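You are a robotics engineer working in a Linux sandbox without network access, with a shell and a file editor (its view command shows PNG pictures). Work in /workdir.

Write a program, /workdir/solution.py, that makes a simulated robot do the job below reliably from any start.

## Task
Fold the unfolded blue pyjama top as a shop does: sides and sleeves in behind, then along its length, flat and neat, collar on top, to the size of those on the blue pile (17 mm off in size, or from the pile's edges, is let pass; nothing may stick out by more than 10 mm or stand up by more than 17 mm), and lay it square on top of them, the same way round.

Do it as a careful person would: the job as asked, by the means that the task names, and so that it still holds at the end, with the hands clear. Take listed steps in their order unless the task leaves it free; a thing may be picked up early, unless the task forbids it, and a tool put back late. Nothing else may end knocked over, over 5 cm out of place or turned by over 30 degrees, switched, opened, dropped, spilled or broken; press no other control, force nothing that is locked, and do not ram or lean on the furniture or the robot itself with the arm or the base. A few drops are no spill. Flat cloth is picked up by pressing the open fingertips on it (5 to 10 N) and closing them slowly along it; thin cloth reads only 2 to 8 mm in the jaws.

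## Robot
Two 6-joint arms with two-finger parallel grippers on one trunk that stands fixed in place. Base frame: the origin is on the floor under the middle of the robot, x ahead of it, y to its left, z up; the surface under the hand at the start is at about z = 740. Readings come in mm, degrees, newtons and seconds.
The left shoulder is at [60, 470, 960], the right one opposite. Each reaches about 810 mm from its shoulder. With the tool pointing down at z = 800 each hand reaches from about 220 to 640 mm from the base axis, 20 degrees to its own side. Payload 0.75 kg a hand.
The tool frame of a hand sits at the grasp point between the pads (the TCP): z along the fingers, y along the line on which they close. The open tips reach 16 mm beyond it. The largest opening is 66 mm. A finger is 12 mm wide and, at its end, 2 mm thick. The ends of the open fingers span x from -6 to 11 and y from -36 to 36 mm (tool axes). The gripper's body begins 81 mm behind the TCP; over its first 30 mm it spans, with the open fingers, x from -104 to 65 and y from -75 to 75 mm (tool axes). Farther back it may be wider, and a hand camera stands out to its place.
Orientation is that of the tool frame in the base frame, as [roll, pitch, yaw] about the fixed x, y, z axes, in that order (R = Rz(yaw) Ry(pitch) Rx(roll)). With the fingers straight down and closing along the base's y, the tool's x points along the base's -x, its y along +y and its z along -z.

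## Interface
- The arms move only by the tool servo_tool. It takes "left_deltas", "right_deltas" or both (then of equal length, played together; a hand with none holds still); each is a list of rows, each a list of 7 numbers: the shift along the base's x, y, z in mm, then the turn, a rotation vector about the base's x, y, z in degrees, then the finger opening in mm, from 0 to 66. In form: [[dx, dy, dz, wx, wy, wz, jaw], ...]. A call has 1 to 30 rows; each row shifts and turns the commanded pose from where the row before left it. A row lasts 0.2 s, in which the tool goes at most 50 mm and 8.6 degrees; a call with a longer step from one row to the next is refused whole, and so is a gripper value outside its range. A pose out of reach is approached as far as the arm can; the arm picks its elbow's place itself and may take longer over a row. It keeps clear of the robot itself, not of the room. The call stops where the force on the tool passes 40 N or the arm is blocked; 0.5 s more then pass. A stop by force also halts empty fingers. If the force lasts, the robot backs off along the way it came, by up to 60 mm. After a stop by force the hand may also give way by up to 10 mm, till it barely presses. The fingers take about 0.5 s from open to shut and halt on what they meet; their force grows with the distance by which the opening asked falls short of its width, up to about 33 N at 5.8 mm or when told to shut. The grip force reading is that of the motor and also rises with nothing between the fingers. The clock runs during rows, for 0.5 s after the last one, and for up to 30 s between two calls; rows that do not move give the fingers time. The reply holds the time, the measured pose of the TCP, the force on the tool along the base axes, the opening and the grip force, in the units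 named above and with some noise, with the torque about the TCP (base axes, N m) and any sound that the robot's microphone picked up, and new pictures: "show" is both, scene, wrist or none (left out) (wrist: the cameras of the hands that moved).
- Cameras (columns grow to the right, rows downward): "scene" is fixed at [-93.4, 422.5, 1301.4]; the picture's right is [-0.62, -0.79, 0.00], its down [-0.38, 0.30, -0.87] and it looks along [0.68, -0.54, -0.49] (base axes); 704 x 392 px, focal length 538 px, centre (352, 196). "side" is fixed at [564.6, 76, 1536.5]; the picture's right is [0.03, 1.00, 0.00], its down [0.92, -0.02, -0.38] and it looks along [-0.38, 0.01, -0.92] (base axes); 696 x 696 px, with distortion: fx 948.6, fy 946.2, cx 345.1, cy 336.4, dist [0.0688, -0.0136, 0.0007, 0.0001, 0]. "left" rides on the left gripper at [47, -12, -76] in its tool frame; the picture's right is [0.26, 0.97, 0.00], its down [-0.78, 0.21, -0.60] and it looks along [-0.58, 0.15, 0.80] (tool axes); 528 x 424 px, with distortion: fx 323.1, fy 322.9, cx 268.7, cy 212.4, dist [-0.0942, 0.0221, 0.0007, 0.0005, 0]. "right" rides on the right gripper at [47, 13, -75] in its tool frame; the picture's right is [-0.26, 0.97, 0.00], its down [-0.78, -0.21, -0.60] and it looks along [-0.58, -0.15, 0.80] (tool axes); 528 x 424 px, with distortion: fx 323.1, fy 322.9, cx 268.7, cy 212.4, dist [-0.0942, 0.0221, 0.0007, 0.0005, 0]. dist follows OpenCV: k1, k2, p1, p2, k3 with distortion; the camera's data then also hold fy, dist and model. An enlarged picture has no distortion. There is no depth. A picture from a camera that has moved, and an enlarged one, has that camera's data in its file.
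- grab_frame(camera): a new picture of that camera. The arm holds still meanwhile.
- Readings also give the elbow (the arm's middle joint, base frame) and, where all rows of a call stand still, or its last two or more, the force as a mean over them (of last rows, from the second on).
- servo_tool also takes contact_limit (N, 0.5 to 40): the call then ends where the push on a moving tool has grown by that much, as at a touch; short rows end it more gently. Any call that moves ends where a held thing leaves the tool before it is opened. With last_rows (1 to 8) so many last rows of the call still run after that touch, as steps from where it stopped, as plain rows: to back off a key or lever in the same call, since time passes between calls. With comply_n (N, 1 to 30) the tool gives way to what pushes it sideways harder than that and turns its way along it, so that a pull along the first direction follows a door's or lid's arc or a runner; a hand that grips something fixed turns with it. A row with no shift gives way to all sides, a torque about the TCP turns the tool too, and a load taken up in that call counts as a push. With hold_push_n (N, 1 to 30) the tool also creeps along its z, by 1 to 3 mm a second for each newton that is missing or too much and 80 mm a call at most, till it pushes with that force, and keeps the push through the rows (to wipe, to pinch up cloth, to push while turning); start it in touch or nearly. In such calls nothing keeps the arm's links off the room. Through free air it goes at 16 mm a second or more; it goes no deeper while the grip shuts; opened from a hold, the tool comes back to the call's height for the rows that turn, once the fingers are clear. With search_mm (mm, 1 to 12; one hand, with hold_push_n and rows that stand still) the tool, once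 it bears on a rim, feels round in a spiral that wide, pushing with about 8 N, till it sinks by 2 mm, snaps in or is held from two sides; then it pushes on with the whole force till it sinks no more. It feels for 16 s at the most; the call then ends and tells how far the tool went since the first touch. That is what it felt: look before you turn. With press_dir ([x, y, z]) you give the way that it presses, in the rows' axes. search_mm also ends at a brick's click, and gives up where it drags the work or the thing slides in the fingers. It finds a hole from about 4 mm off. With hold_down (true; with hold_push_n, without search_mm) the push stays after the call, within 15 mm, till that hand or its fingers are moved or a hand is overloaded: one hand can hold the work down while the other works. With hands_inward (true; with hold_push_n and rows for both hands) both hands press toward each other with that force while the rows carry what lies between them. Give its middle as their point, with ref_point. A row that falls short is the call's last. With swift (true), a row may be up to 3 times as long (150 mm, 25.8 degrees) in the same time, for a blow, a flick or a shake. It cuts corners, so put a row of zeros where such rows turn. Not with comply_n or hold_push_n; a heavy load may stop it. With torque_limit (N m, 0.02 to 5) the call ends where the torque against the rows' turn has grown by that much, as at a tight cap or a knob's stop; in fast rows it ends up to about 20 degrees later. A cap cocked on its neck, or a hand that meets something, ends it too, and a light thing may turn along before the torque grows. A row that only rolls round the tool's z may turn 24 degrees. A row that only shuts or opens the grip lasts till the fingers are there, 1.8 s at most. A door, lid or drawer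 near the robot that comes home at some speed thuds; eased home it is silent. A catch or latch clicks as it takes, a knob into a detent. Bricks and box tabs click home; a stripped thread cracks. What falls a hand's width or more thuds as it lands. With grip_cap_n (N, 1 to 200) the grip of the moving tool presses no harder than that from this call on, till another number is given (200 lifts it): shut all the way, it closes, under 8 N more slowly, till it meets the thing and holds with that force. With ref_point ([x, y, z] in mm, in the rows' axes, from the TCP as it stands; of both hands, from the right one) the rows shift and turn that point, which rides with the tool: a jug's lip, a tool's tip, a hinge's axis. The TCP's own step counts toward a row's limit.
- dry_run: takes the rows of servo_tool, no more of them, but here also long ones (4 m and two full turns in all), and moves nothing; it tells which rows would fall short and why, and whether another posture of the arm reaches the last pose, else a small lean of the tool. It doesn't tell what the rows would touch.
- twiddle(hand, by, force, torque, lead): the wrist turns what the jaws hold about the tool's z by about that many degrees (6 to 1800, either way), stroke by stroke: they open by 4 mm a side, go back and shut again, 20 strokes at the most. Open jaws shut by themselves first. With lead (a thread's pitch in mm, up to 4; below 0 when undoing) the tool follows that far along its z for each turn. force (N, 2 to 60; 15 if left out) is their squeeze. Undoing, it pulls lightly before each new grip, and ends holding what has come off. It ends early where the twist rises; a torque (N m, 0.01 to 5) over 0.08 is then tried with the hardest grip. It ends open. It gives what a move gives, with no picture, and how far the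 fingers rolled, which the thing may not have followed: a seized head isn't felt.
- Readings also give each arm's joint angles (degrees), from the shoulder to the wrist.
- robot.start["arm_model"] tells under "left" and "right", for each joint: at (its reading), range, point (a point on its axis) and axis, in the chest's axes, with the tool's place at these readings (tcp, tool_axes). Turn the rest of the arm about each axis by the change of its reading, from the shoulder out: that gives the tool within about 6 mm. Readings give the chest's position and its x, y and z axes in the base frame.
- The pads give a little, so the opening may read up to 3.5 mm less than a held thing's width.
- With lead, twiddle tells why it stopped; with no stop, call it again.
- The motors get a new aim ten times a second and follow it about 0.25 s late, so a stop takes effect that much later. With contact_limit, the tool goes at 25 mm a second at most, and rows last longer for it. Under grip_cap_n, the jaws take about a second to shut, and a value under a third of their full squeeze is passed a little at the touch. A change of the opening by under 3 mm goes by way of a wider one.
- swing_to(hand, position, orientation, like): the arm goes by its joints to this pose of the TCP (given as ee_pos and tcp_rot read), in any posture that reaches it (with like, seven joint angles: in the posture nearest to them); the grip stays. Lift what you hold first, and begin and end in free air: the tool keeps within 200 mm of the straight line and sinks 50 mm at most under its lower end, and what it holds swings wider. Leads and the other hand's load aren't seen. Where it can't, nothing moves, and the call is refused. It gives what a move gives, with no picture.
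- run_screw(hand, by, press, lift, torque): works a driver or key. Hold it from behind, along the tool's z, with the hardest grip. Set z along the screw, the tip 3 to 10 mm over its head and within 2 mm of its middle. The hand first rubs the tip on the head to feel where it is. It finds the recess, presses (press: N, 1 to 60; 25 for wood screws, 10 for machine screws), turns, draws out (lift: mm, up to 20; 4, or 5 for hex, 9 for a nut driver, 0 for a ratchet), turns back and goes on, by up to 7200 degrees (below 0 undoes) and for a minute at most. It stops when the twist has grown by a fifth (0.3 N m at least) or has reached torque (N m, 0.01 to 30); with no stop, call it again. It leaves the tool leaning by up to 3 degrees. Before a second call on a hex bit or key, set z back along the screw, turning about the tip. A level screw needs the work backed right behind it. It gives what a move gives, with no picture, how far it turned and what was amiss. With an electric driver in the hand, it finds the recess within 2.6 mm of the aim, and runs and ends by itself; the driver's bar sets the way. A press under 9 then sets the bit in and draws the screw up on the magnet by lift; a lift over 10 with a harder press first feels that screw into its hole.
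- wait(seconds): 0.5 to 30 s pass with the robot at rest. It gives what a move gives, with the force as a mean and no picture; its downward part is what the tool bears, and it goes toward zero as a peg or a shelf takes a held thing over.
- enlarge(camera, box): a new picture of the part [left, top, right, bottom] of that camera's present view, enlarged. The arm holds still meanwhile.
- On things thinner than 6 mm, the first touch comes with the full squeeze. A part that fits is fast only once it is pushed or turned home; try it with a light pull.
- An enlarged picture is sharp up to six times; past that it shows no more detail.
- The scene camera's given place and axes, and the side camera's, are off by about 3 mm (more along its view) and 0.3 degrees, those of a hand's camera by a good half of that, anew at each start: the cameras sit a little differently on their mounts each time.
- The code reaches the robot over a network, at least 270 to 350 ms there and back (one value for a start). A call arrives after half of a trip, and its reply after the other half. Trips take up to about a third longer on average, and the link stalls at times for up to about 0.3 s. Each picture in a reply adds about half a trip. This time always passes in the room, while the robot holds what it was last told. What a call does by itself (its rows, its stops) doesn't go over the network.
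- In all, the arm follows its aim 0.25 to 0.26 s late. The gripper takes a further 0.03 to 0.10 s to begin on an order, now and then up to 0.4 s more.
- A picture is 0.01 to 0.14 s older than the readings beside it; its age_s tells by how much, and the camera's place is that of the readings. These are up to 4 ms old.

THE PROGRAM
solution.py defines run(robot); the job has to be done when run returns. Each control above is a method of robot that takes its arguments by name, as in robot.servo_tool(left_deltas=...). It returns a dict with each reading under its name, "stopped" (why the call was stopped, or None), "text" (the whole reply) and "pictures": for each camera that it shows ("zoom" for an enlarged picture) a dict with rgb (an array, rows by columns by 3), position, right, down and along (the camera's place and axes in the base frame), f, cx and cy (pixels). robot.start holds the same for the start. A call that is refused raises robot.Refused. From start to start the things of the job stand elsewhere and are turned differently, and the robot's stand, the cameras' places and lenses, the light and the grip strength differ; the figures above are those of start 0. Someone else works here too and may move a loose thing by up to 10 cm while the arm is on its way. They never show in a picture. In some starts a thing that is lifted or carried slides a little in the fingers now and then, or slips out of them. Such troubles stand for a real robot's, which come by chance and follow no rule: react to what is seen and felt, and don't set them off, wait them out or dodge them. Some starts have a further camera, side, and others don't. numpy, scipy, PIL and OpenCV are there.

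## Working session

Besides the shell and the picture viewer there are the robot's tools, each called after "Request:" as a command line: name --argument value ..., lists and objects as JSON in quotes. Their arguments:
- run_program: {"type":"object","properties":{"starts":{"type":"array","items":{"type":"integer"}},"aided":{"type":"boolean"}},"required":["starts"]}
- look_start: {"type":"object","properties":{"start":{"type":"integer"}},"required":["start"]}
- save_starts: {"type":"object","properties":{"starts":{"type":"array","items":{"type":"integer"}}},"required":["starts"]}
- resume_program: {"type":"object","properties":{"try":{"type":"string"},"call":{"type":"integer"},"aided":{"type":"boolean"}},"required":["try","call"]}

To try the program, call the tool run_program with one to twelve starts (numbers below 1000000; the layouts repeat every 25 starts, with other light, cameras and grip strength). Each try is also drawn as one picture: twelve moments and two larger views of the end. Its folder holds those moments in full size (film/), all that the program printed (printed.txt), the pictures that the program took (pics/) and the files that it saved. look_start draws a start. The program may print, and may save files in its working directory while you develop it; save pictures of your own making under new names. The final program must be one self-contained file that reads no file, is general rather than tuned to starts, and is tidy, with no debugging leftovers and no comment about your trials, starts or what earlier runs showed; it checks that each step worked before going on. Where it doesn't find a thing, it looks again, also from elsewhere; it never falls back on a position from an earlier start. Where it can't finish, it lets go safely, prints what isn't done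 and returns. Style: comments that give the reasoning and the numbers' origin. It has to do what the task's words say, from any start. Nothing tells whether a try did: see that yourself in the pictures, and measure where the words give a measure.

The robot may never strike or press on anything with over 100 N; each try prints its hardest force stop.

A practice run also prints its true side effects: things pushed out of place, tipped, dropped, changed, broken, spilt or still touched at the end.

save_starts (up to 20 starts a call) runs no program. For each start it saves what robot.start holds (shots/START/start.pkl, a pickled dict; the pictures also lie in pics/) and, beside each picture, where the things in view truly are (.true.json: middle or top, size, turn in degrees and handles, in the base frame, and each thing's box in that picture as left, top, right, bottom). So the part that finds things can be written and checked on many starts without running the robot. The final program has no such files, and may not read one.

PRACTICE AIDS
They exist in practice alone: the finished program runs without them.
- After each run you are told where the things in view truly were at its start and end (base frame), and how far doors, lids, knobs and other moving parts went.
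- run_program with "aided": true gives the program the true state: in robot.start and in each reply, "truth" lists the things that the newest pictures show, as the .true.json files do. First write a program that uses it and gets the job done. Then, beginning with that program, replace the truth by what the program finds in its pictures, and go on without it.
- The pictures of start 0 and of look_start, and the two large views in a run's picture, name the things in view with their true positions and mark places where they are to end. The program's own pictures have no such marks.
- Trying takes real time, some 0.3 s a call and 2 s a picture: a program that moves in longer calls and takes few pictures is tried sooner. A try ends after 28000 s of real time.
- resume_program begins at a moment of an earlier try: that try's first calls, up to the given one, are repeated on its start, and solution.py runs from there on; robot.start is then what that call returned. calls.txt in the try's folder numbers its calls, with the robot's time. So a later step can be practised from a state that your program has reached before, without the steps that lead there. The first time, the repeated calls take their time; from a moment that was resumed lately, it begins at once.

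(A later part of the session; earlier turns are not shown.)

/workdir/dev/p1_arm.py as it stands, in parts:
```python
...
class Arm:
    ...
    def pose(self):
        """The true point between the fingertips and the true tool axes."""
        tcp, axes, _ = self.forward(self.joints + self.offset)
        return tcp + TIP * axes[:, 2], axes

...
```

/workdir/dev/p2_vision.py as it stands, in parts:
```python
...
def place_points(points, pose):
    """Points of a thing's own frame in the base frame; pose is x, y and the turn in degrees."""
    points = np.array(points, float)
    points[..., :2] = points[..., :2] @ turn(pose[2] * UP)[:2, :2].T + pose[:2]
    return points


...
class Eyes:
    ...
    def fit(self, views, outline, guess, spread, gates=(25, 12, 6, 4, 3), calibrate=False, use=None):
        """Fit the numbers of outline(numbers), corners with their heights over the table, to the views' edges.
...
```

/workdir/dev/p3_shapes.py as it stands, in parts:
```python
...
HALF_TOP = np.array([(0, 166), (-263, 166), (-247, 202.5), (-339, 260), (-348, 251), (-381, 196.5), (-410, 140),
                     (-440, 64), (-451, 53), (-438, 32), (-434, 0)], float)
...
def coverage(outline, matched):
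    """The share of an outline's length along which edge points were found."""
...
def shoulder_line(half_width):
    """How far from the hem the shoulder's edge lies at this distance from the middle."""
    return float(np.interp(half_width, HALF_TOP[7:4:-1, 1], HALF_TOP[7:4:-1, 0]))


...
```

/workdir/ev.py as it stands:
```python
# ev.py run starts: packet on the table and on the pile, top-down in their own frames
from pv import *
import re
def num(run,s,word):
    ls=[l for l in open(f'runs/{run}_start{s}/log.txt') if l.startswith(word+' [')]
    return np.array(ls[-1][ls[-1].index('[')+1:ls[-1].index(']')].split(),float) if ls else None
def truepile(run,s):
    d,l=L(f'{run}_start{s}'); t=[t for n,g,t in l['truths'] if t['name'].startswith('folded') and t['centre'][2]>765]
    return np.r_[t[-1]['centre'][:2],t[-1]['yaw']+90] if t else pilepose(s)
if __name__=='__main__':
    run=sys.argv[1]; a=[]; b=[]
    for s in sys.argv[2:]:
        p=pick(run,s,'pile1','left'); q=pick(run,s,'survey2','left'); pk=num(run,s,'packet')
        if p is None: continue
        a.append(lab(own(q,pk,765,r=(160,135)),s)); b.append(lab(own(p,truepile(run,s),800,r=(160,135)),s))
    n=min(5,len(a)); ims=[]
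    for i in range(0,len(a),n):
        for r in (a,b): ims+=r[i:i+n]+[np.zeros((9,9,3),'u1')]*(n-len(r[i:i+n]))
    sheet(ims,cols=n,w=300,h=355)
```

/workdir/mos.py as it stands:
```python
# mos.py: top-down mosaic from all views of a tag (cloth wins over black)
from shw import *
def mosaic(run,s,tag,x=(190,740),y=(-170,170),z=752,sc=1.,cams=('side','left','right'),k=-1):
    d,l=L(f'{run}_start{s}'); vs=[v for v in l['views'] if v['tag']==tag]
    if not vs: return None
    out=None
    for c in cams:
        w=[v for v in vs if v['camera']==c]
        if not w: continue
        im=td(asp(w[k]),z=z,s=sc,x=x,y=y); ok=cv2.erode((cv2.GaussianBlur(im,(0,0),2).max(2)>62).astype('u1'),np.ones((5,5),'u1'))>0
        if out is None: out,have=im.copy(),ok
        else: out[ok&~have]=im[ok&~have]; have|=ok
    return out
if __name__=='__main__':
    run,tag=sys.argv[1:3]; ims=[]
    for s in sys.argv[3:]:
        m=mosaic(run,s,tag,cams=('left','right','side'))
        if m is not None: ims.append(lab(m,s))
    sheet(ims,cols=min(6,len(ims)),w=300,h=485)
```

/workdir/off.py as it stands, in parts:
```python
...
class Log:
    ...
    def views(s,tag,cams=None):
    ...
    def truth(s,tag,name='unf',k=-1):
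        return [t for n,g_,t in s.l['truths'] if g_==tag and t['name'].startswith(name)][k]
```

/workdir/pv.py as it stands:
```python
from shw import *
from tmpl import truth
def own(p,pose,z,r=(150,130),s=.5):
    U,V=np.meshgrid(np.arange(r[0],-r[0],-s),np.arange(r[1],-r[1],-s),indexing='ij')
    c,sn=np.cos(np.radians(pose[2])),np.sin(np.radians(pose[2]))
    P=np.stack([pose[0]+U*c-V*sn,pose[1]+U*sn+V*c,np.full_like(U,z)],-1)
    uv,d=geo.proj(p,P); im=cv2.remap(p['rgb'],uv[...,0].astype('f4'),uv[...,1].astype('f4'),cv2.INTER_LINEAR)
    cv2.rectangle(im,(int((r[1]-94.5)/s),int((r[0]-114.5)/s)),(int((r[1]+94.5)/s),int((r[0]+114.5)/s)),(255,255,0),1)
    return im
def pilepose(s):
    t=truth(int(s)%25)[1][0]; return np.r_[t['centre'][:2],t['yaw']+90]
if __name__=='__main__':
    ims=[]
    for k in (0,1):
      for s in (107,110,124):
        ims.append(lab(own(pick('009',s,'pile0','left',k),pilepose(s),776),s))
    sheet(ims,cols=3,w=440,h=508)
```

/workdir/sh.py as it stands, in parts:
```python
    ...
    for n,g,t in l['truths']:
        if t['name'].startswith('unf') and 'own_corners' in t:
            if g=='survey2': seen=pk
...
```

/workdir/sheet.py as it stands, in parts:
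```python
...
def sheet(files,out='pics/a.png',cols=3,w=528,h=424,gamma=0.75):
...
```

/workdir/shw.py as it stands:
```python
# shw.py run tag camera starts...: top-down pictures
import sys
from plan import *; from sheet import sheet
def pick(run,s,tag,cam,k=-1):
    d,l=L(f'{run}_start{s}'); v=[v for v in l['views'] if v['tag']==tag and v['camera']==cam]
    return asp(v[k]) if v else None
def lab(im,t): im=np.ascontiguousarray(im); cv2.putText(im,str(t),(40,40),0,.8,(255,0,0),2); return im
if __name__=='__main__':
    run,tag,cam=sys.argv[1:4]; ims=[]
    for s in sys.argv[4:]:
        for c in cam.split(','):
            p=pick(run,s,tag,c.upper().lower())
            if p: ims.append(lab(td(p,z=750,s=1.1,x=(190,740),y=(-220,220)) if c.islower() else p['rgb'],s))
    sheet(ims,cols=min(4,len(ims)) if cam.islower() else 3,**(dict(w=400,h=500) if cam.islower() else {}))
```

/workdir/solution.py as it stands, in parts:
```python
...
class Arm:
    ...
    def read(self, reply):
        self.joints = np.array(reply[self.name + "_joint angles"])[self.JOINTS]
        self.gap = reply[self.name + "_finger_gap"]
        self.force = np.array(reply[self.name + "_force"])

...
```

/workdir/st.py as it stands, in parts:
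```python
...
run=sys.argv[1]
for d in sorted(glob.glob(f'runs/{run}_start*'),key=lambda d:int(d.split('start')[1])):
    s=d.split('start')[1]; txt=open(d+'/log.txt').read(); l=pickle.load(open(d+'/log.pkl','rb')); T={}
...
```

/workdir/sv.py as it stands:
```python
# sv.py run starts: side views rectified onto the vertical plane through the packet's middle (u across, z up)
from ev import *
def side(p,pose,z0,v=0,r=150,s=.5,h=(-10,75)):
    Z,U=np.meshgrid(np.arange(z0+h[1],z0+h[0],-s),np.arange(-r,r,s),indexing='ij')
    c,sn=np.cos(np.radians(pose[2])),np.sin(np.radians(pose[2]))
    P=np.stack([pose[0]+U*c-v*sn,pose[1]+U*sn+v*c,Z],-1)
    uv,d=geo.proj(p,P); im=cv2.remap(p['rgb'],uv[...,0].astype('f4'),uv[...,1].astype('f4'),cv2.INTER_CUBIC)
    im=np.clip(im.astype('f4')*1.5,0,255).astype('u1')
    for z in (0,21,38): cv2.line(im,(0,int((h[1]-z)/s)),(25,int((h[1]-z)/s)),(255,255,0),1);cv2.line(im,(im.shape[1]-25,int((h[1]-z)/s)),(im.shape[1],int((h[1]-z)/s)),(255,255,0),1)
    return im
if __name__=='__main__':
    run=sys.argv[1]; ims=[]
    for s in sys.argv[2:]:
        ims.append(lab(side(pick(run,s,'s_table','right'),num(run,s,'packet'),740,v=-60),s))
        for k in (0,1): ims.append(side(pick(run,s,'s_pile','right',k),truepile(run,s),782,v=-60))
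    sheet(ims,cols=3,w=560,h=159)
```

View /workdir/pics/a.png

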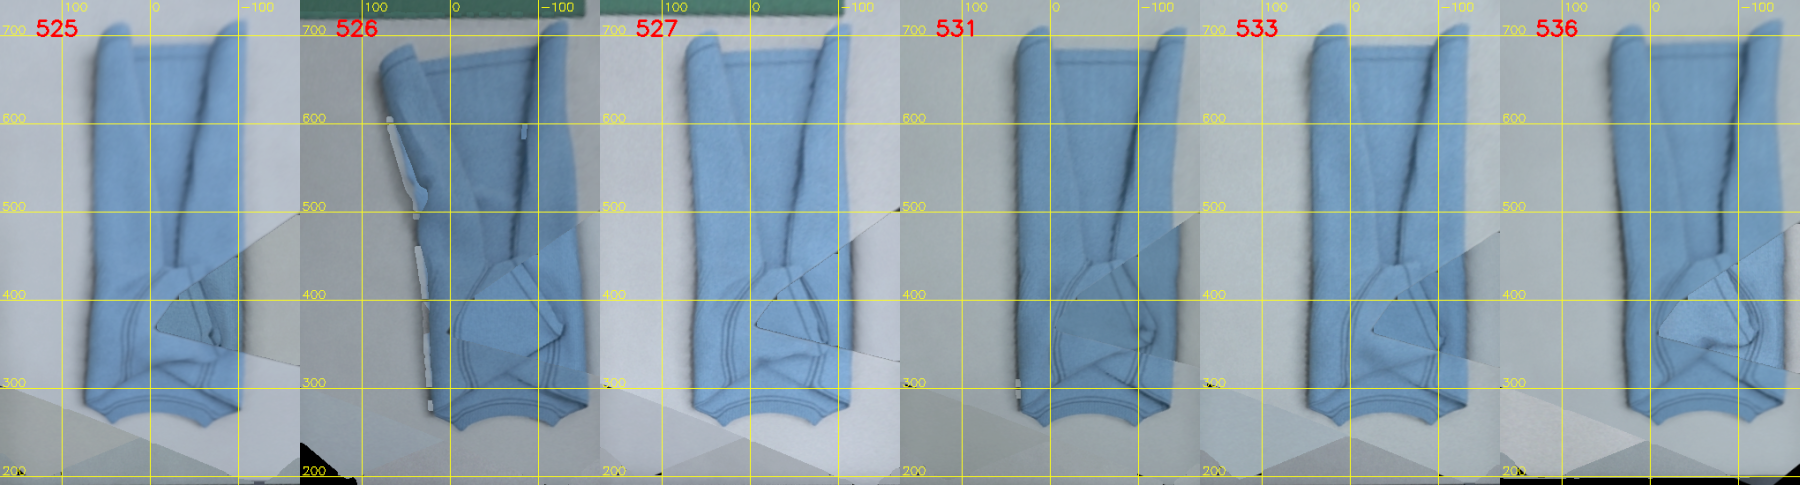

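```bash
cd /workdir && cat > sh2.py <<'E'
from ev import *
import glob
def fr(p,pose):
    c,s=np.cos(np.radians(pose[2])),np.sin(np.radians(pose[2])); p=np.array(p,float); d=p[...,:2]-pose[:2]
    return np.stack([d[...,0]*c+d[...,1]*s,-d[...,0]*s+d[...,1]*c,p[...,2]-740],-1)
for run in sys.argv[1:]:
  for d in sorted(glob.glob(f'runs/{run}_start*')):
    s=d.split('start')[1]; d,l=L(f'{run}_start{s}'); pk=num(run,s,'packet'); pl=truepile(run,s); T={}
    if pk is None: continue
    for n,g,t in l['truths']:
        if t['name'].startswith('unf') and 'own_corners' in t:
            T[g]=t
    o=f'{run} {s} pile {pl[0]:.0f},{pl[1]:.0f},{pl[2]:4.0f}'
    for g,p in (('lay',pk),('open2',pk),('survey2',pk),('close',pk),('lay3',pl),('pile1',pl)):
        if g in T:
            oc=fr(T[g]['own_corners'],p); nk=fr(T[g]['neck'],p); h=oc[:2].mean(0)
            o+=f' | {g[:4]} {nk[1]-h[1]:3.0f}'
            if g in('survey2','pile1'): o+=f' (hem {oc[0,1]:3.0f} {oc[1,1]:4.0f} nk {nk[1]:3.0f})'
    if 'pile1' in T: o+=' '+str(fr(T['pile1']['corners'],pl)[:,:2].round().astype(int).tolist()).replace(' ','')
    print(o)
E
python3 sh2.py 018 019 020
```

```text
018 400 pile 361,475,   6 | lay  -5 | open   0 | surv   4 (hem  68  -82 nk  -3) | clos  14 | lay3  28 | pile  25 (hem  81  -70 nk  31) [[-88,-103],[119,-65],[90,112],[-97,72]]
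018 401 pile 328,397,  23 | lay  -9 | open  -4 | surv  -5 (hem  81  -83 nk  -6) | clos  -1 | lay3  14 | pile   9 (hem  97  -66 nk  25) [[-89,-107],[120,-81],[86,118],[-101,77]]
018 402 pile 332,406, -25 | lay   4 | open   1 | surv  -2 (hem  73  -84 nk  -7) | clos   3 | lay3  29 | pile  29 (hem  68  -99 nk  13) [[86,-123],[81,102],[-97,71],[-97,-114]]
018 407 pile 326,400,  15 | lay   4 | open   4 | surv   2 (hem  69  -75 nk  -0) | clos   3 | lay3  16 | pile  38 (hem  47   89 nk 106) [[-7,-29],[119,79],[95,123],[-93,56]]
018 408 pile 387,369,  -7 | lay  -4 | open  -5 | surv  -0 (hem  61  -80 nk  -9) | clos  -1 | lay3  16 | pile  11 (hem  87  -49 nk  30) [[-67,-112],[143,-45],[94,101],[-89,54]]
018 412 pile 327,446, -15 | lay   7 | open   9 | surv  10 (hem  48  -75 nk  -3) | clos  16 | lay3 184 | pile 187 (hem -142 -204 nk  14) [[-24,-224],[119,-120],[92,90],[-104,-84]]
018 414 pile 348,359,   4 | lay   2 | open   2 | surv   8 (hem  84  -85 nk   7) | clos   8 | lay3  25 | pile  24 (hem  96  -77 nk  33) [[-96,-100],[94,-94],[84,108],[-85,87]]
018 416 pile 329,463, -19 | lay   6 | open   8 | surv  15 (hem  56  -71 nk   7) | clos  16 | lay3 178 | pile 177 (hem -109 -209 nk  18) [[22,-226],[101,68],[-17,97],[-91,-101]]
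018 419 pile 394,370,  -5 | lay  10 | open  10 | surv  21 (hem  62  -79 nk  12) | clos  23 | lay3 201 | pile 200 (hem -92 -215 nk  46) [[-5,-231],[83,115],[-17,95],[-81,-129]]
018 420 pile 326,378,  -3 | lay   8 | open  14 | surv  13 (hem  67  -81 nk   6) | clos  13 | lay3  20 | pile  19 (hem  69  -78 nk  14) [[-97,-102],[119,-67],[87,94],[-98,75]]
019 500 pile 361,475,   6 | lay  -3 | open  -3 | surv   0 (hem  70  -87 nk  -8) | clos   9 | lay3  13 | pile   9 (hem  78  -78 nk   9) [[-113,-96],[95,-84],[93,100],[-105,89]]
019 501 pile 328,397,  23 | lay  -3 | open   1 | surv   8 (hem  72  -93 nk  -3) | clos  10 | lay3  10 | pile   6 (hem  81  -89 nk   1) [[-116,-95],[93,-87],[90,93],[-107,92]]
019 502 pile 332,406, -25 | lay  -3 | open   7 | surv   7 (hem  66  -75 nk   2) | clos   5 | lay3  -2 | pile  -0 (hem  86  -59 nk  13) [[100,-73],[97,90],[-104,91],[-107,-81]]
019 507 pile 324,413,  13 | lay  -2 | open  -1 | surv  -6 (hem  78  -82 nk  -8) | clos  -9 | lay3  15 | pile  14 (hem  58 -101 nk  -8) [[-111,-109],[91,-111],[88,84],[-110,78]]
019 508 pile 388,377,  -6 | lay   2 | open   2 | surv   4 (hem  69  -86 nk  -5) | clos   7 | lay3  30 | pile  26 (hem  44 -103 nk  -4) [[116,-110],[103,83],[-97,70],[-96,-117]]
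019 510 pile 343,382,   1 | lay  -2 | open   2 | surv   8 (hem  67  -83 nk  -0) | clos   8 | lay3  10 | pile   9 (hem  78  -72 nk  12) [[-114,-80],[96,-69],[95,99],[-101,95]]
019 512 pile 329,457, -17 | lay  -1 | open  -5 | surv   2 (hem  68  -90 nk  -9) | clos   4 | lay3  20 | pile  12 (hem  94  -60 nk  29) [[146,-50],[116,126],[-54,89],[-56,-88]]
019 514 pile 348,359,   4 | lay  -3 | open  -3 | surv  -0 (hem  85  -79 nk   2) | clos   7 | lay3  13 | pile   9 (hem  92  -77 nk  17) [[-106,-87],[99,-83],[92,106],[-87,96]]
019 516 pile 339,485, -21 | lay   5 | open   9 | surv  15 (hem  74  -80 nk  12) | clos  15 | lay3  18 | pile  13 (hem  37 -105 nk -21) [[99,-111],[78,71],[-117,55],[-111,-129]]
019 519 pile 394,370,  -5 | lay   4 | open   7 | surv  12 (hem  71  -87 nk   4) | clos  14 | lay3  29 | pile  28 (hem  62  -98 nk  10) [[-115,-98],[97,-93],[67,113],[-114,77]]
019 520 pile 326,378,  -3 | lay  -6 | open  -4 | surv  -6 (hem  75  -81 nk  -9) | clos   6 | lay3  15 | pile  15 (hem  77  -85 nk  10) [[-106,-101],[102,-78],[86,95],[-104,83]]
019 523 pile 355,350,   3 | lay   1 | open  12 | surv  15 (hem  65  -87 nk   4) | clos  19 | lay3  37 | pile  37 (hem  55  -96 nk  17) [[-108,-103],[71,-117],[85,104],[-95,81]]
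020 525 pile 361,475,   6 | lay  -7 | open  -5 | surv  -7 (hem  71  -73 nk  -8) | clos   1 | lay3   8 | pile   5 (hem  78  -71 nk   8) [[-102,-91],[107,-87],[91,99],[-100,76]]
020 526 pile 328,397,  23 | lay   4 | open   7 | surv   9 (hem  63  -92 nk  -6) | clos  10 | lay3  16 | pile  15 (hem  55 -105 nk -10) [[-106,-112],[106,-105],[95,75],[-98,75]]
020 527 pile 332,406, -25 | lay  -9 | open   2 | surv   1 (hem  75  -80 nk  -1) | clos   3 | lay3  10 | pile   8 (hem  79  -75 nk  11) [[104,-83],[91,95],[-97,80],[-107,-95]]
020 528 pile 356,378,   8 | lay  -4 | open  12 | surv   7 (hem  75  -81 nk   4) | clos   5 | lay3 165 | pile 163 (hem -142 -229 nk -23) [[-12,-243],[135,-121],[55,83],[-111,-127]]
020 530 pile 323,402,  20 | lay -12 | open -15 | surv -14 (hem  88  -58 nk   1) | clos -11 | lay3 -13 | pile -13 (hem  70  -78 nk -16) [[-125,-98],[85,-115],[87,76],[-117,89]]
020 531 pile 356,394,  -6 | lay  -9 | open  -1 | surv   7 (hem  88  -76 nk  12) | clos  11 | lay3  26 | pile  24 (hem  85  -81 nk  26) [[-106,-95],[108,-65],[86,107],[-108,80]]
020 533 pile 387,369,  -7 | lay  -7 | open  -7 | surv  -4 (hem  72  -80 nk  -8) | clos   1 | lay3  11 | pile   9 (hem  72  -80 nk   5) [[111,-91],[96,89],[-91,74],[-100,-101]]
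020 534 pile 333,405,  19 | lay  -4 | open  -4 | surv   2 (hem  61  -88 nk -11) | clos   2 | lay3  45 | pile  43 (hem  44 -112 nk   8) [[-84,-114],[69,-128],[89,95],[-81,72]]
020 536 pile 358,376,  -6 | lay  -9 | open  -9 | surv   1 (hem  79  -83 nk  -1) | clos   4 | lay3  15 | pile  14 (hem  65  -95 nk  -1) [[89,-98],[84,94],[-107,94],[-122,-89]]
020 538 pile 342,403,  -5 | lay  -8 | open  -3 | surv  -2 (hem  73  -80 nk  -5) | clos  -1 | lay3   1 | pile  -0 (hem  73  -81 nk  -4) [[111,-98],[102,89],[-84,77],[-102,-106]]
020 540 pile 330,440,   7 | lay  -7 | open  -8 | surv  -7 (hem  73  -73 nk  -7) | clos  -2 | lay3   1 | pile  -0 (hem  54  -93 nk -19) [[-117,-105],[92,-109],[86,83],[-98,82]]
020 542 pile 336,408,  -4 | lay -15 | open -16 | surv -17 (hem  75  -75 nk -17) | clos -18 | lay3 -11 | pile -13 (hem  76  -69 nk  -9) [[104,-97],[103,85],[-96,77],[-107,-94]]
```

```bash
cd /workdir && cat > sv2.py <<'E'
from sv import *
run=sys.argv[1]; ims=[]
for s in sys.argv[2:]:
    d,l=L(f'{run}_start{s}'); vs=[v for v in l['views'] if v['camera']=='right' and (v['tag']=='s_pile' or v['tag'][:2]=='t_')]
    T={g:t['top_z'] for n,g,t in l['truths'] if t['name'].startswith('unf') and 'top_z' in t}
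    for v in (vs[0],vs[1],vs[-1]): ims.append(lab(side(asp(v),truepile(run,s),782,v=-60,h=(-10,95)),f"{s} {v['tag']} {T.get(v['tag'])}"))
sheet(ims,cols=3,w=560,h=196)
E
python3 sv2.py 020 525 526 527 531 533 538
```

```text
(no output)
```

View /workdir/pics/a.png

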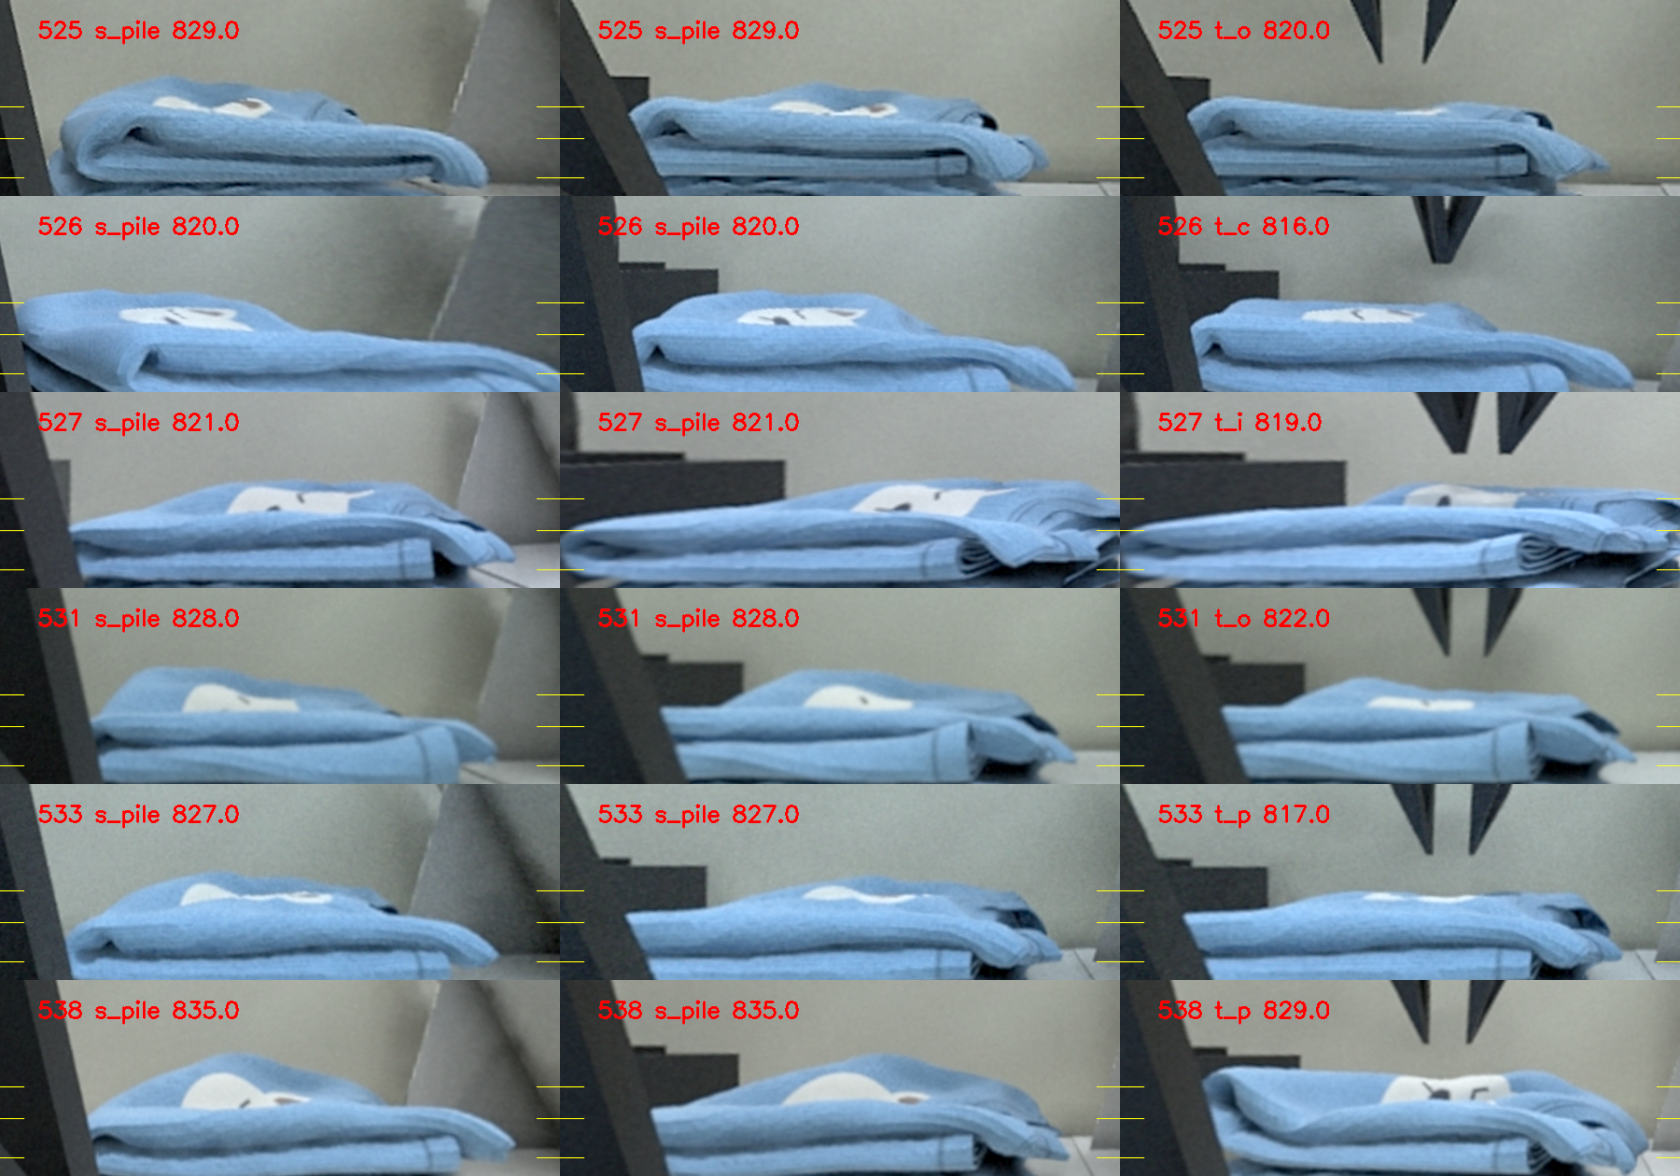

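```bash
cd /workdir && cat > t_col.py <<'E'
from off import *
import re,glob,cv2
from ev import num,lab,sheet
from mos import mosaic
def collar_outline(n):
    half=np.array([(-434-u,v,5.0) for u,v in HALF_TOP[:6:-1]]+[(-434-shoulder_line(n[3]),n[3],8.0),(-32,n[3],12.0)])
    return place_points(np.vstack([half,half[:0:-1]*[1,-1,1]]),n)
ims=[];E=[]
for run in sys.argv[1:]:
  for d in sorted(glob.glob(f'runs/{run}_start*')):
    s=d.split('start')[1]; L=Log(run,s); pk=num(run,s,'packet'); hem=num(run,s,'hem'); t=L.truth('survey2')
    vs=L.views('survey2',('left','right','scene'))
    use=np.arange(11)!=5
    n,sd,m=L.eyes.fit(vs,collar_outline,[*place_points([pk[3]/2-17,0],pk),pk[2],90],[15,15,6,5],gates=(25,15,10,7,5,4),use=use)
    oc=np.array(t['own_corners'])[:2,:2].mean(0)
    e=n[:2]-t['neck'][:2]; E.append(e)
    print(run,s,n,sd,'err',e,'cov %.2f'%coverage(collar_outline(n),m),'hem err',hem[:2]-oc,'hemturn',hem[2],'pk',pk)
    im=np.ascontiguousarray(mosaic(run,s,'survey2',x=(320,620),y=(-180,100),z=748,cams=('right','left')))
    P=collar_outline(n); cv2.polylines(im,[np.int32(np.c_[100-P[:,1],620-P[:,0]])],False,(255,255,0),1)
    ims.append(lab(im,s))
sheet(ims,cols=6,w=290,h=310)
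E
python3 t_col.py 019 020
```

```text
019 500 [569.4 -15.7  -1.7  88.5] [0.6 1.4 0.9 1.9] err [-0.6  6.3] cov 0.49 hem err [7.7 7.3] hemturn -1.2 pk [462.8 -12.5  -0.8 236.6 188.4]
019 501 [560.3 -47.7   3.3 102.3] [0.5 1.  0.8 1.3] err [-2.7  6.3] cov 0.50 hem err [ 2.5 10.6] hemturn 2.9 pk [455.4 -53.8   1.3 232.4 200.8]
019 502 [559.7 -32.3  -1.3  93.5] [0.5 0.9 0.5 1.4] err [-1.3  5.7] cov 0.58 hem err [14.4  6.6] hemturn -1.4 pk [460.  -36.9  -2.  231.1 184.7]
019 507 [542.  -23.3   3.1  94.7] [0.7 0.8 0.7 0.8] err [41.  11.7] cov 0.58 hem err [10.6  3.2] hemturn 0.9 pk [447.4 -28.8   1.4 215.4 193.9]
019 508 [553.2 -47.1   1.5  93.3] [0.6 1.  0.8 1.1] err [50.2  7.9] cov 0.54 hem err [ 5.4 12.2] hemturn 0.9 pk [452.8 -51.    0.8 214.5 190.1]
019 510 [560.  -41.7   0.3  96.8] [0.5 0.9 0.8 1.2] err [-3.   7.3] cov 0.51 hem err [8.3 4.4] hemturn -0.9 pk [455.2 -49.    0.2 233.7 184.8]
019 512 [555.1 -26.7   0.8  94.5] [0.5 1.  0.7 2.3] err [-7.9  7.3] cov 0.51 hem err [2.9 8.5] hemturn -0.7 pk [450.7 -25.2   0.2 233.2 192.1]
019 514 [566.1 -65.1   2.2  97.8] [0.4 0.8 0.5 1.6] err [-8.9 -1.1] cov 0.59 hem err [-1.5 -2.5] hemturn 1.0 pk [464.1 -67.6   0.7 233.  193.5]
019 516 [561.9 -15.3   2.5  91.8] [0.6 2.9 2.  3.6] err [-6.1 -1.3] cov 0.40 hem err [4.1 2.8] hemturn -0.7 pk [458.8 -25.2  -0.6 237.1 191. ]
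019 519 [558.5 -36.7   4.7  88.5] [0.6 0.9 0.7 1.1] err [-4.5 -2.7] cov 0.55 hem err [5.9 0.7] hemturn 1.9 pk [457.1 -40.9   1.8 237.  200.3]
019 520 [547.2 -11.5   4.9  93.7] [0.7 1.  0.8 1. ] err [24.2 12.5] cov 0.49 hem err [7.3 3.3] hemturn 0.1 pk [446.4 -14.4  -0.6 216.8 195.5]
019 523 [564.7 -52.4   1.6  88.6] [0.6 0.9 0.9 1.1] err [-6.3  2.6] cov 0.49 hem err [ 2.3 11.7] hemturn 0.3 pk [460.  -56.7  -1.4 233.5 193.6]
020 525 [570.7 -36.9  -1.8  91.3] [0.4 0.7 0.6 1.1] err [-2.3  3.1] cov 0.61 hem err [11.7  4. ] hemturn -2.6 pk [467.2 -30.   -1.  233.8 181.5]
020 526 [560.3 -52.5   8.4 102.1] [0.5 0.8 0.5 1.3] err [-4.7  5.5] cov 0.57 hem err [-0.1 15. ] hemturn 4.2 pk [457.4 -61.    4.7 234.4 196.7]
020 527 [565.9 -37.1  -0.6  87.7] [0.5 1.2 0.9 1.6] err [0.9 0.9] cov 0.45 hem err [11.7  0.5] hemturn -2.0 pk [459.9 -35.4  -0.7 236.7 181.1]
020 528 [540.  -61.8   3.3  93.2] [0.4 0.7 0.6 0.9] err [-1.  -0.8] cov 0.49 hem err [9.  2.8] hemturn -1.1 pk [445.5 -60.5  -2.6 224.9 193.7]
020 530 [556.7 -54.6  -6.2  99.4] [0.7 0.9 1.1 1. ] err [3.7 1.4] cov 0.50 hem err [15.5 -5.6] hemturn -2.4 pk [456.2 -50.6  -3.7 223.6 198.5]
020 531 [564.1 -55.7   2.3  97.2] [0.6 0.9 0.6 1.3] err [-7.9 -8.7] cov 0.53 hem err [ 1.5 -5.4] hemturn -0.5 pk [460.  -57.3  -1.1 233.1 192.3]
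020 533 [556.6 -51.5   0.   82.6] [0.5 0.8 0.9 0.9] err [-4.4  6.5] cov 0.54 hem err [9.9 5.1] hemturn -0.6 pk [456.6 -46.4  -1.8 230.5 183.1]
020 534 [544.2 -26.8  -1.5  92.8] [0.5 0.8 0.8 0.9] err [-2.8 11.2] cov 0.59 hem err [6.3 9.2] hemturn -2.5 pk [446.3 -24.4  -1.3 223.  194. ]
020 536 [559.2 -59.3   2.6  92.3] [0.5 1.  0.6 1.7] err [2.2 0.7] cov 0.56 hem err [13.8  1.1] hemturn 1.2 pk [453.5 -60.9   1.  235.4 195. ]
020 538 [559.1 -32.1  -1.6  94. ] [0.5 0.7 0.8 0.8] err [-7.9  6.9] cov 0.52 hem err [2.7 3.3] hemturn 0.1 pk [454.9 -35.2   0.6 232.9 187.4]
020 540 [564.6 -36.8  -5.1  87.9] [0.4 1.1 0.6 1.6] err [1.6 4.2] cov 0.57 hem err [10.1  4.3] hemturn -0.5 pk [460.4 -29.   -2.6 235.8 193. ]
020 542 [564.1 -39.4 -10.1  81.5] [0.5 1.2 1.  1.5] err [-2.9 15.6] cov 0.52 hem err [9.2 6.7] hemturn -0.4 pk [464.1 -30.6  -4.  226.3 189.8]
```

View /workdir/pics/a.png

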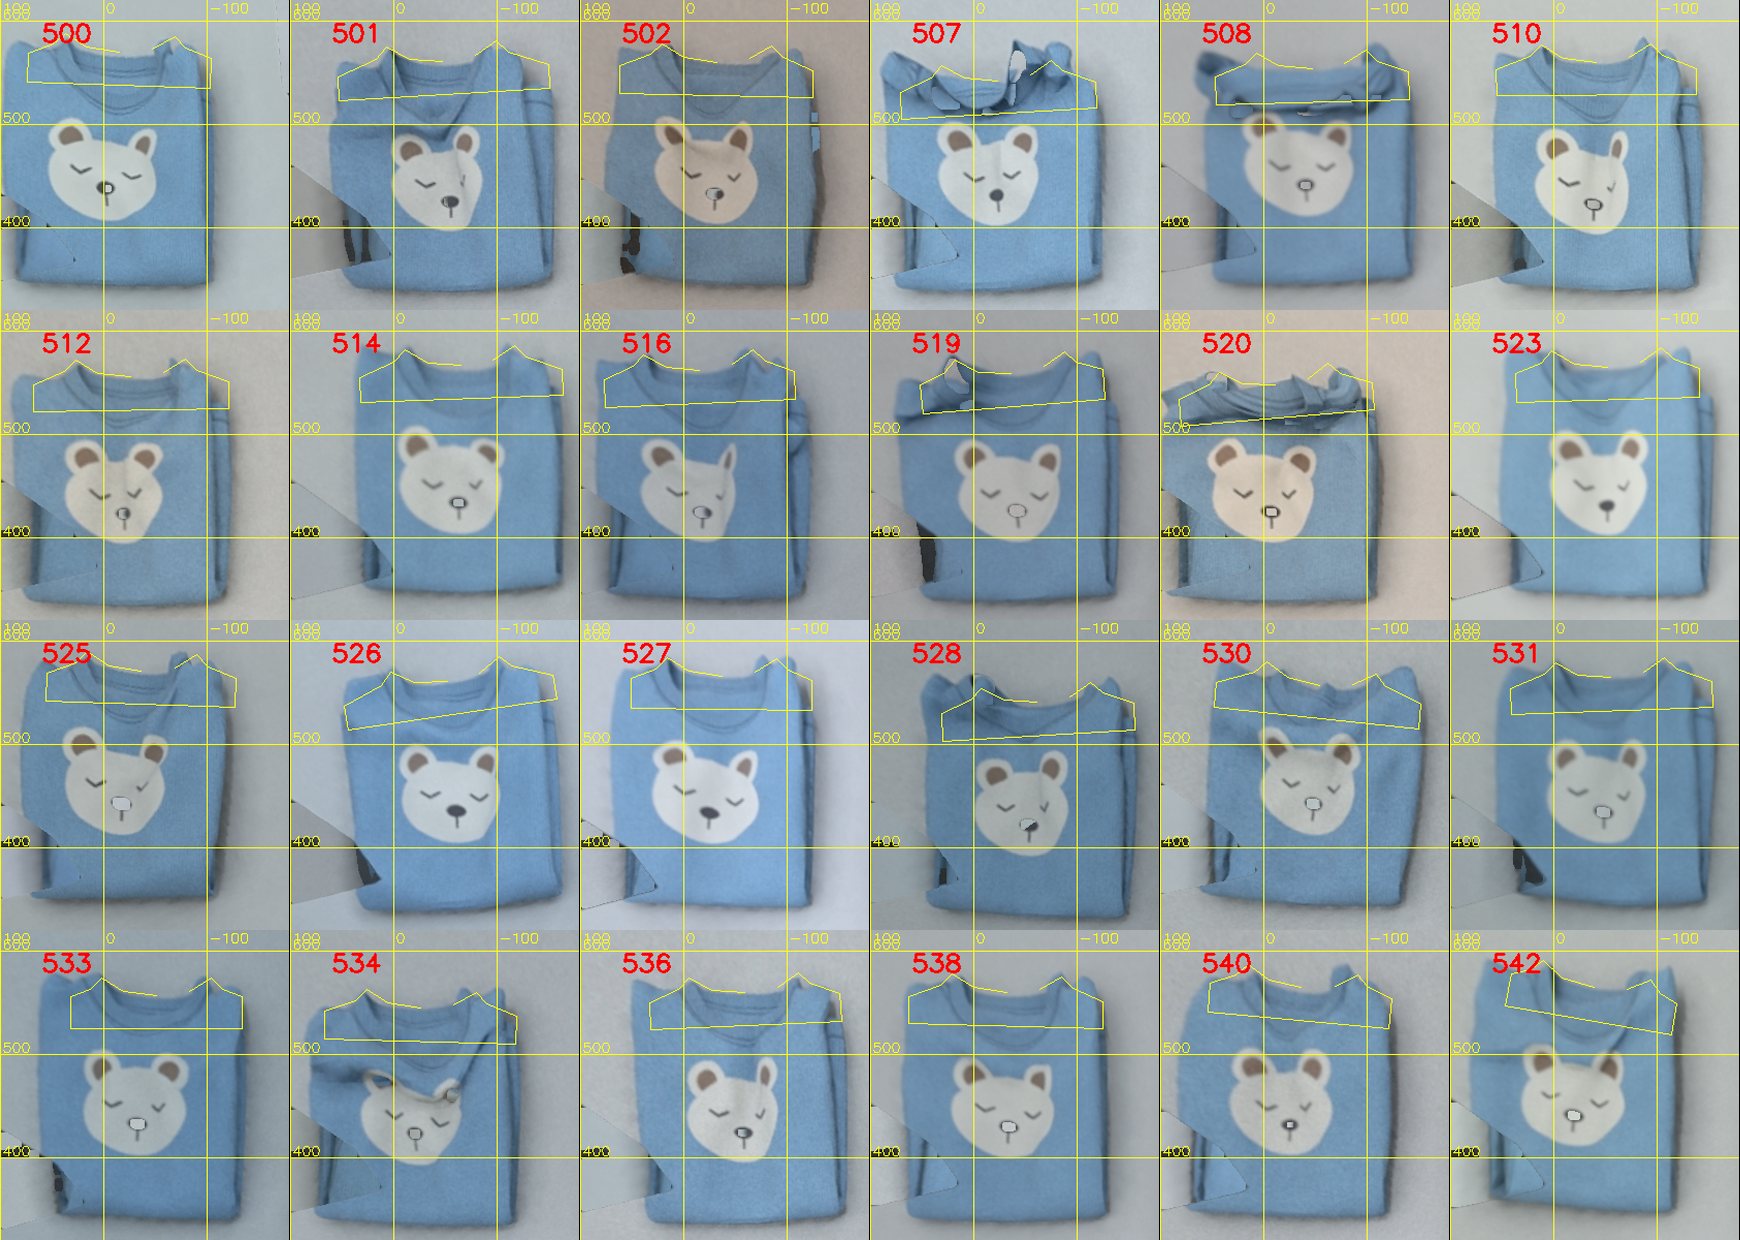

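```bash
cd /workdir && cat > t_tap.py <<'E'
import glob,re,numpy as np,sys
from ev import num
for d in sorted(glob.glob('runs/01[0-9]_start*'))+sorted(glob.glob('runs/02*_start*')):
    run,s=d[5:8],d.split('start')[1]
    try: st=num(run,s,'strip')
    except Exception: continue
    if st is None or len(st)<9: continue
    g={}; src=open(d+'/solution.py').read(); exec(src,g); g.update(g.get('VAR',{}).get(int(s),{}) if isinstance(g.get('VAR'),dict) else {})
    print(run,s,g.get('FOLD_V'),g.get('FOLD_DU'),g.get('SLEEVE_BITE'),g.get('SLEEVE_U'),'turn',st[2],'L',st[3:6].round(),'R',st[6:9].round(),'W',(st[3:6]+st[6:9]).round())
E
python3 t_tap.py | awk '$1<"019"'
```

```text
010 100 None None None None turn -0.7 L [104.  94.  89.] R [93. 90. 98.] W [197. 184. 187.]
010 101 None None None None turn 4.3 L [94. 92. 90.] R [102.  93.  94.] W [195. 185. 184.]
010 102 None None None None turn 1.1 L [98. 93. 93.] R [96. 93. 98.] W [194. 186. 190.]
010 107 None None None None turn 1.3 L [104.  93.  94.] R [90. 90. 90.] W [194. 184. 183.]
010 110 None None None None turn -0.0 L [101.  94.  93.] R [98. 93. 93.] W [199. 187. 186.]
010 114 None None None None turn -0.3 L [109.  94.  93.] R [86. 93. 89.] W [195. 187. 182.]
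010 118 None None None None turn -0.4 L [88. 86. 94.] R [94. 92. 95.] W [182. 177. 189.]
010 120 None None None None turn 0.2 L [102.  93.  93.] R [96. 93. 94.] W [198. 186. 187.]
010 123 None None None None turn 1.4 L [105.  93.  95.] R [94. 90. 95.] W [199. 183. 190.]
010 124 None None None None turn 1.5 L [142. 102. 101.] R [93. 92. 92.] W [234. 194. 193.]
011 100 None None None None turn 0.2 L [105.  94.  89.] R [90. 90. 91.] W [195. 184. 180.]
011 101 None None None None turn 3.3 L [98. 92. 89.] R [98. 92. 86.] W [196. 185. 175.]
011 102 None None None None turn 2.4 L [100.  94.  93.] R [99. 92. 93.] W [199. 186. 187.]
011 107 None None None None turn 2.2 L [100.  91.  93.] R [94. 85. 90.] W [194. 176. 183.]
011 110 None None None None turn 0.1 L [104.  93.  92.] R [90. 91. 96.] W [194. 185. 188.]
011 114 None None None None turn 1.2 L [91. 84. 88.] R [91. 92. 94.] W [182. 175. 182.]
011 118 None None None None turn -0.1 L [92. 86. 93.] R [90. 91. 94.] W [182. 177. 187.]
011 120 None None None None turn 0.8 L [101.  91.  90.] R [94. 93. 94.] W [195. 184. 183.]
011 123 None None None None turn 1.7 L [107.  94.  94.] R [89. 91. 92.] W [196. 185. 186.]
015 200 None None None None turn -1.4 L [104.  93.  93.] R [79. 83. 89.] W [182. 175. 182.]
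015 201 None None None None turn 5.0 L [78. 82. 89.] R [110.  92.  96.] W [188. 174. 185.]
015 202 None None None None turn 1.9 L [81. 81. 86.] R [96. 91. 94.] W [177. 173. 180.]
015 207 None None None None turn 2.0 L [87. 83. 88.] R [96. 91. 91.] W [184. 173. 179.]
015 211 None None None None turn 2.9 L [89. 90. 88.] R [93. 83. 93.] W [182. 174. 181.]
015 214 None None None None turn 1.7 L [84. 81. 88.] R [85. 83. 92.] W [169. 164. 180.]
015 216 None None None None turn -0.4 L [94. 85. 90.] R [74. 81. 94.] W [167. 166. 184.]
015 218 None None None None turn -0.8 L [88. 84. 91.] R [83. 85. 88.] W [171. 168. 179.]
015 220 None None None None turn 0.1 L [87. 86. 88.] R [84. 83. 89.] W [171. 169. 177.]
015 224 None None None None turn 1.0 L [106.  94.  93.] R [123.  81.  96.] W [228. 175. 189.]
017 300 None None None None turn -1.5 L [111.  95.  91.] R [74. 80. 89.] W [185. 175. 180.]
017 301 None None None None turn 1.6 L [89. 87. 90.] R [91. 87. 87.] W [180. 175. 177.]
017 302 None None None None turn 0.1 L [87. 83. 86.] R [94. 88. 92.] W [181. 171. 178.]
017 307 None None None None turn 1.3 L [100.  93.  88.] R [96. 85. 84.] W [196. 179. 171.]
017 310 None None None None turn -0.0 L [91. 85. 86.] R [95. 87. 88.] W [186. 171. 174.]
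017 314 None None None None turn 0.7 L [102.  92.  87.] R [90. 90. 87.] W [192. 182. 175.]
017 318 None None None None turn -1.0 L [90. 84. 91.] R [78. 81. 91.] W [168. 164. 182.]
017 323 None None None None turn -0.6 L [99. 90. 92.] R [77. 81. 90.] W [176. 171. 182.]
017 324 None None None None turn 1.8 L [111.  89.  88.] R [87. 88. 92.] W [198. 178. 180.]
018 400 90.0 -21.0 30.0 -337.0 turn -1.0 L [90. 83. 85.] R [84. 85. 88.] W [174. 168. 172.]
018 401 90.0 -21.0 30.0 -337.0 turn 2.2 L [101.  92.  95.] R [87. 84. 88.] W [188. 177. 183.]
018 402 90.0 -21.0 30.0 -337.0 turn -0.5 L [102.  90.  85.] R [91. 90. 91.] W [193. 181. 176.]
018 407 90.0 -21.0 34 -337.0 turn -0.2 L [93. 85. 81.] R [77. 79. 80.] W [170. 164. 161.]
018 408 90.0 -21.0 34 -337.0 turn -0.9 L [96. 84. 86.] R [69. 79. 81.] W [165. 164. 167.]
018 412 90.0 -21.0 30.0 -337.0 turn -1.7 L [80. 77. 81.] R [64. 79. 86.] W [144. 155. 168.]
018 414 90.0 -21.0 30.0 -337.0 turn -0.5 L [104.  92.  87.] R [88. 93. 90.] W [193. 185. 177.]
018 416 90.0 -21.0 34 -337.0 turn -1.9 L [96. 84. 88.] R [71. 78. 87.] W [167. 162. 174.]
018 419 90.0 -21.0 30.0 -337.0 turn 0.9 L [93. 84. 87.] R [78. 80. 86.] W [171. 165. 172.]
018 420 90.0 -21.0 30.0 -337.0 turn -1.5 L [103.  93.  82.] R [75. 80. 83.] W [178. 173. 166.]
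```

```bash
cd /workdir && grep -n -i -B2 -A22 "def fold_side\|def side_fold\|def over" runs/015_start200/solution.py | head -80; grep -n "VAR\b" -A12 runs/015_start200/solution.py | head -40
```

```text
602-        let_go(rig,g,w)
603-    raise Trouble('pinch failed')
604:def fold_sides(rig,pose,v):
605-    T=rig.eyes.table; gv=260-v['bite']-2
606-    def at(pose,a,u,vv,z): return place_points([u,a.side*vv,T+z],pose)
607-    for a in (rig.right,rig.left):
608-        L=gv-v['vc']
609-        def wp(s):
610-            du=np.interp(s,[0,.2,.5,.8,1],[0,.3*v['bulge'],v['bulge'],v['bulge'],0])+np.interp(s,[.8,1],[0,v['du']])
611-            p=at(pose,a,-337+du,v['vc']+L*np.cos(np.pi*s),8+10*s+v['peak']*L*np.sin(np.pi*s)*(1-.3*abs(np.cos(np.pi*s))))
612-            return (p,within_reach(a,p,tool(pose[2])),0)
613-        SPY.tag='over'; rig.move({a:[wp(s) for s in v['ss']]},pace=40 if len(v['ss'])>5 else 150)
614-        SPY.tag='over2'; rig.move({a:[wp(s) for s in (.9,1)]},pace=20,rest=1)
615-        p,R=a.aim; d=heading(pose[2]-a.side*90)
616-        SPY.tag='open'; rig.move({a:[(p+d*12,R,30)]},pace=6,rest=1,gain=0)
617-        SPY.tag='up'; rig.move({a:[(p+d*14+UP*45,R,30),(P(330,a.side*220,900),tool(-a.side*35,10,-a.side*90),66)]},pace=40)
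618-    return pose
619-def see_strip(rig,pose,V):
620-    n,sd,m=rig.eyes.fit(V,strip_outline,np.r_[pose[:3],[95]*6],[10,10,3]+[15]*6,gates=(30,20,12,8,5,4)); SPY.say('strip',n,sd,len(m),m[:,3].std(),'cov',coverage(strip_outline(n),m))
621-    return n
622-def half(rig,strip,v):
623-    T=rig.eyes.table; bite=v['hbite']; w=bite+v['hout']; tw=v['twist']; tp=v['tip']; arms=rig.arms
624-    def hand(a,yaw,pitch,twist): return turn(pitch*heading(yaw-90))@tool(yaw+a.side*(90-twist),v["hlean"],yaw-a.side*90)
625-    g={}; own={}
626-    for a,hw in ((rig.left,strip[5]),(rig.right,strip[8])):
676:VAR={207:dict(),
677- 218:dict(LOW,R=180),
678- 224:dict(LOW,sweep=.9,cu=10),
679- 201:dict(th=(112,80,48),R=205,cu=10),
680- 210:dict(H=125,back=80,th=(105,60),R=185,cu=-10),
681- 214:dict(LOW,tend=0,cu=-10),
682- 200:dict(LOW,hin=20,sweep=.25,out=32),
683- 220:dict(hin=20,sweep=.9,layz=32,cH=95,cH1=70,way=[(-45,92),(0,80),(20,62)]),
684- 202:dict(LOW,layz=50,sweep=.25),
685- 223:dict(hbite=20,cH=120,way=[(-45,115),(5,100),(22,95)],out=8),
686- 211:dict(LOW,hbite=20,hin=8,cbite=42),
687- 216:dict(LOW,H=170,back=85,R=205,clean=10),
688-}
--
690:    rig=Rig(robot); rig.V0=rig.eyes.views(robot.start); v=dict(BASE,**VAR[robot.num])
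691-    pose=calibrate(rig)
692-    SPY.tag='pile0'; pile=find_pile(rig,P(350,400,0),top_outline(pose))
693-    if getattr(robot.r,'fake',0): t=max([t for t in robot.start['truth'] if t['name'].startswith('folded')],key=lambda t:t['centre'][2]); pile=P(*t['centre'][:2],t['yaw']+90,0)
694-    v['y']=min(0,pile[1]-95/np.cos(np.radians(pile[2]))+np.tan(np.radians(pile[2]))*(353-pile[0])-303)
695-    pose=slide(rig,pose,v)
696-    take_sleeves(rig,pose,v)
697-    pose=fold_sides(rig,pose,v)
698-    SPY.tag='survey1'; strip=see_strip(rig,pose,survey(rig))
699-    hem=half(rig,strip,v)
700-    SPY.tag='survey2'; V=survey(rig,x=330)
701-    pk,sd,m=rig.eyes.fit(V,packet_outline,np.r_[place_points([-82,0],hem),hem[2],228,185],[25,10,4,20,15],gates=(40,30,20,12,8,5)); SPY.say('packet',pk,sd,len(m),'cov',coverage(packet_outline(pk),m))
702-    SPY.tag='pile2'; p2=find_pile(rig,pile,packet_outline(pk))
```

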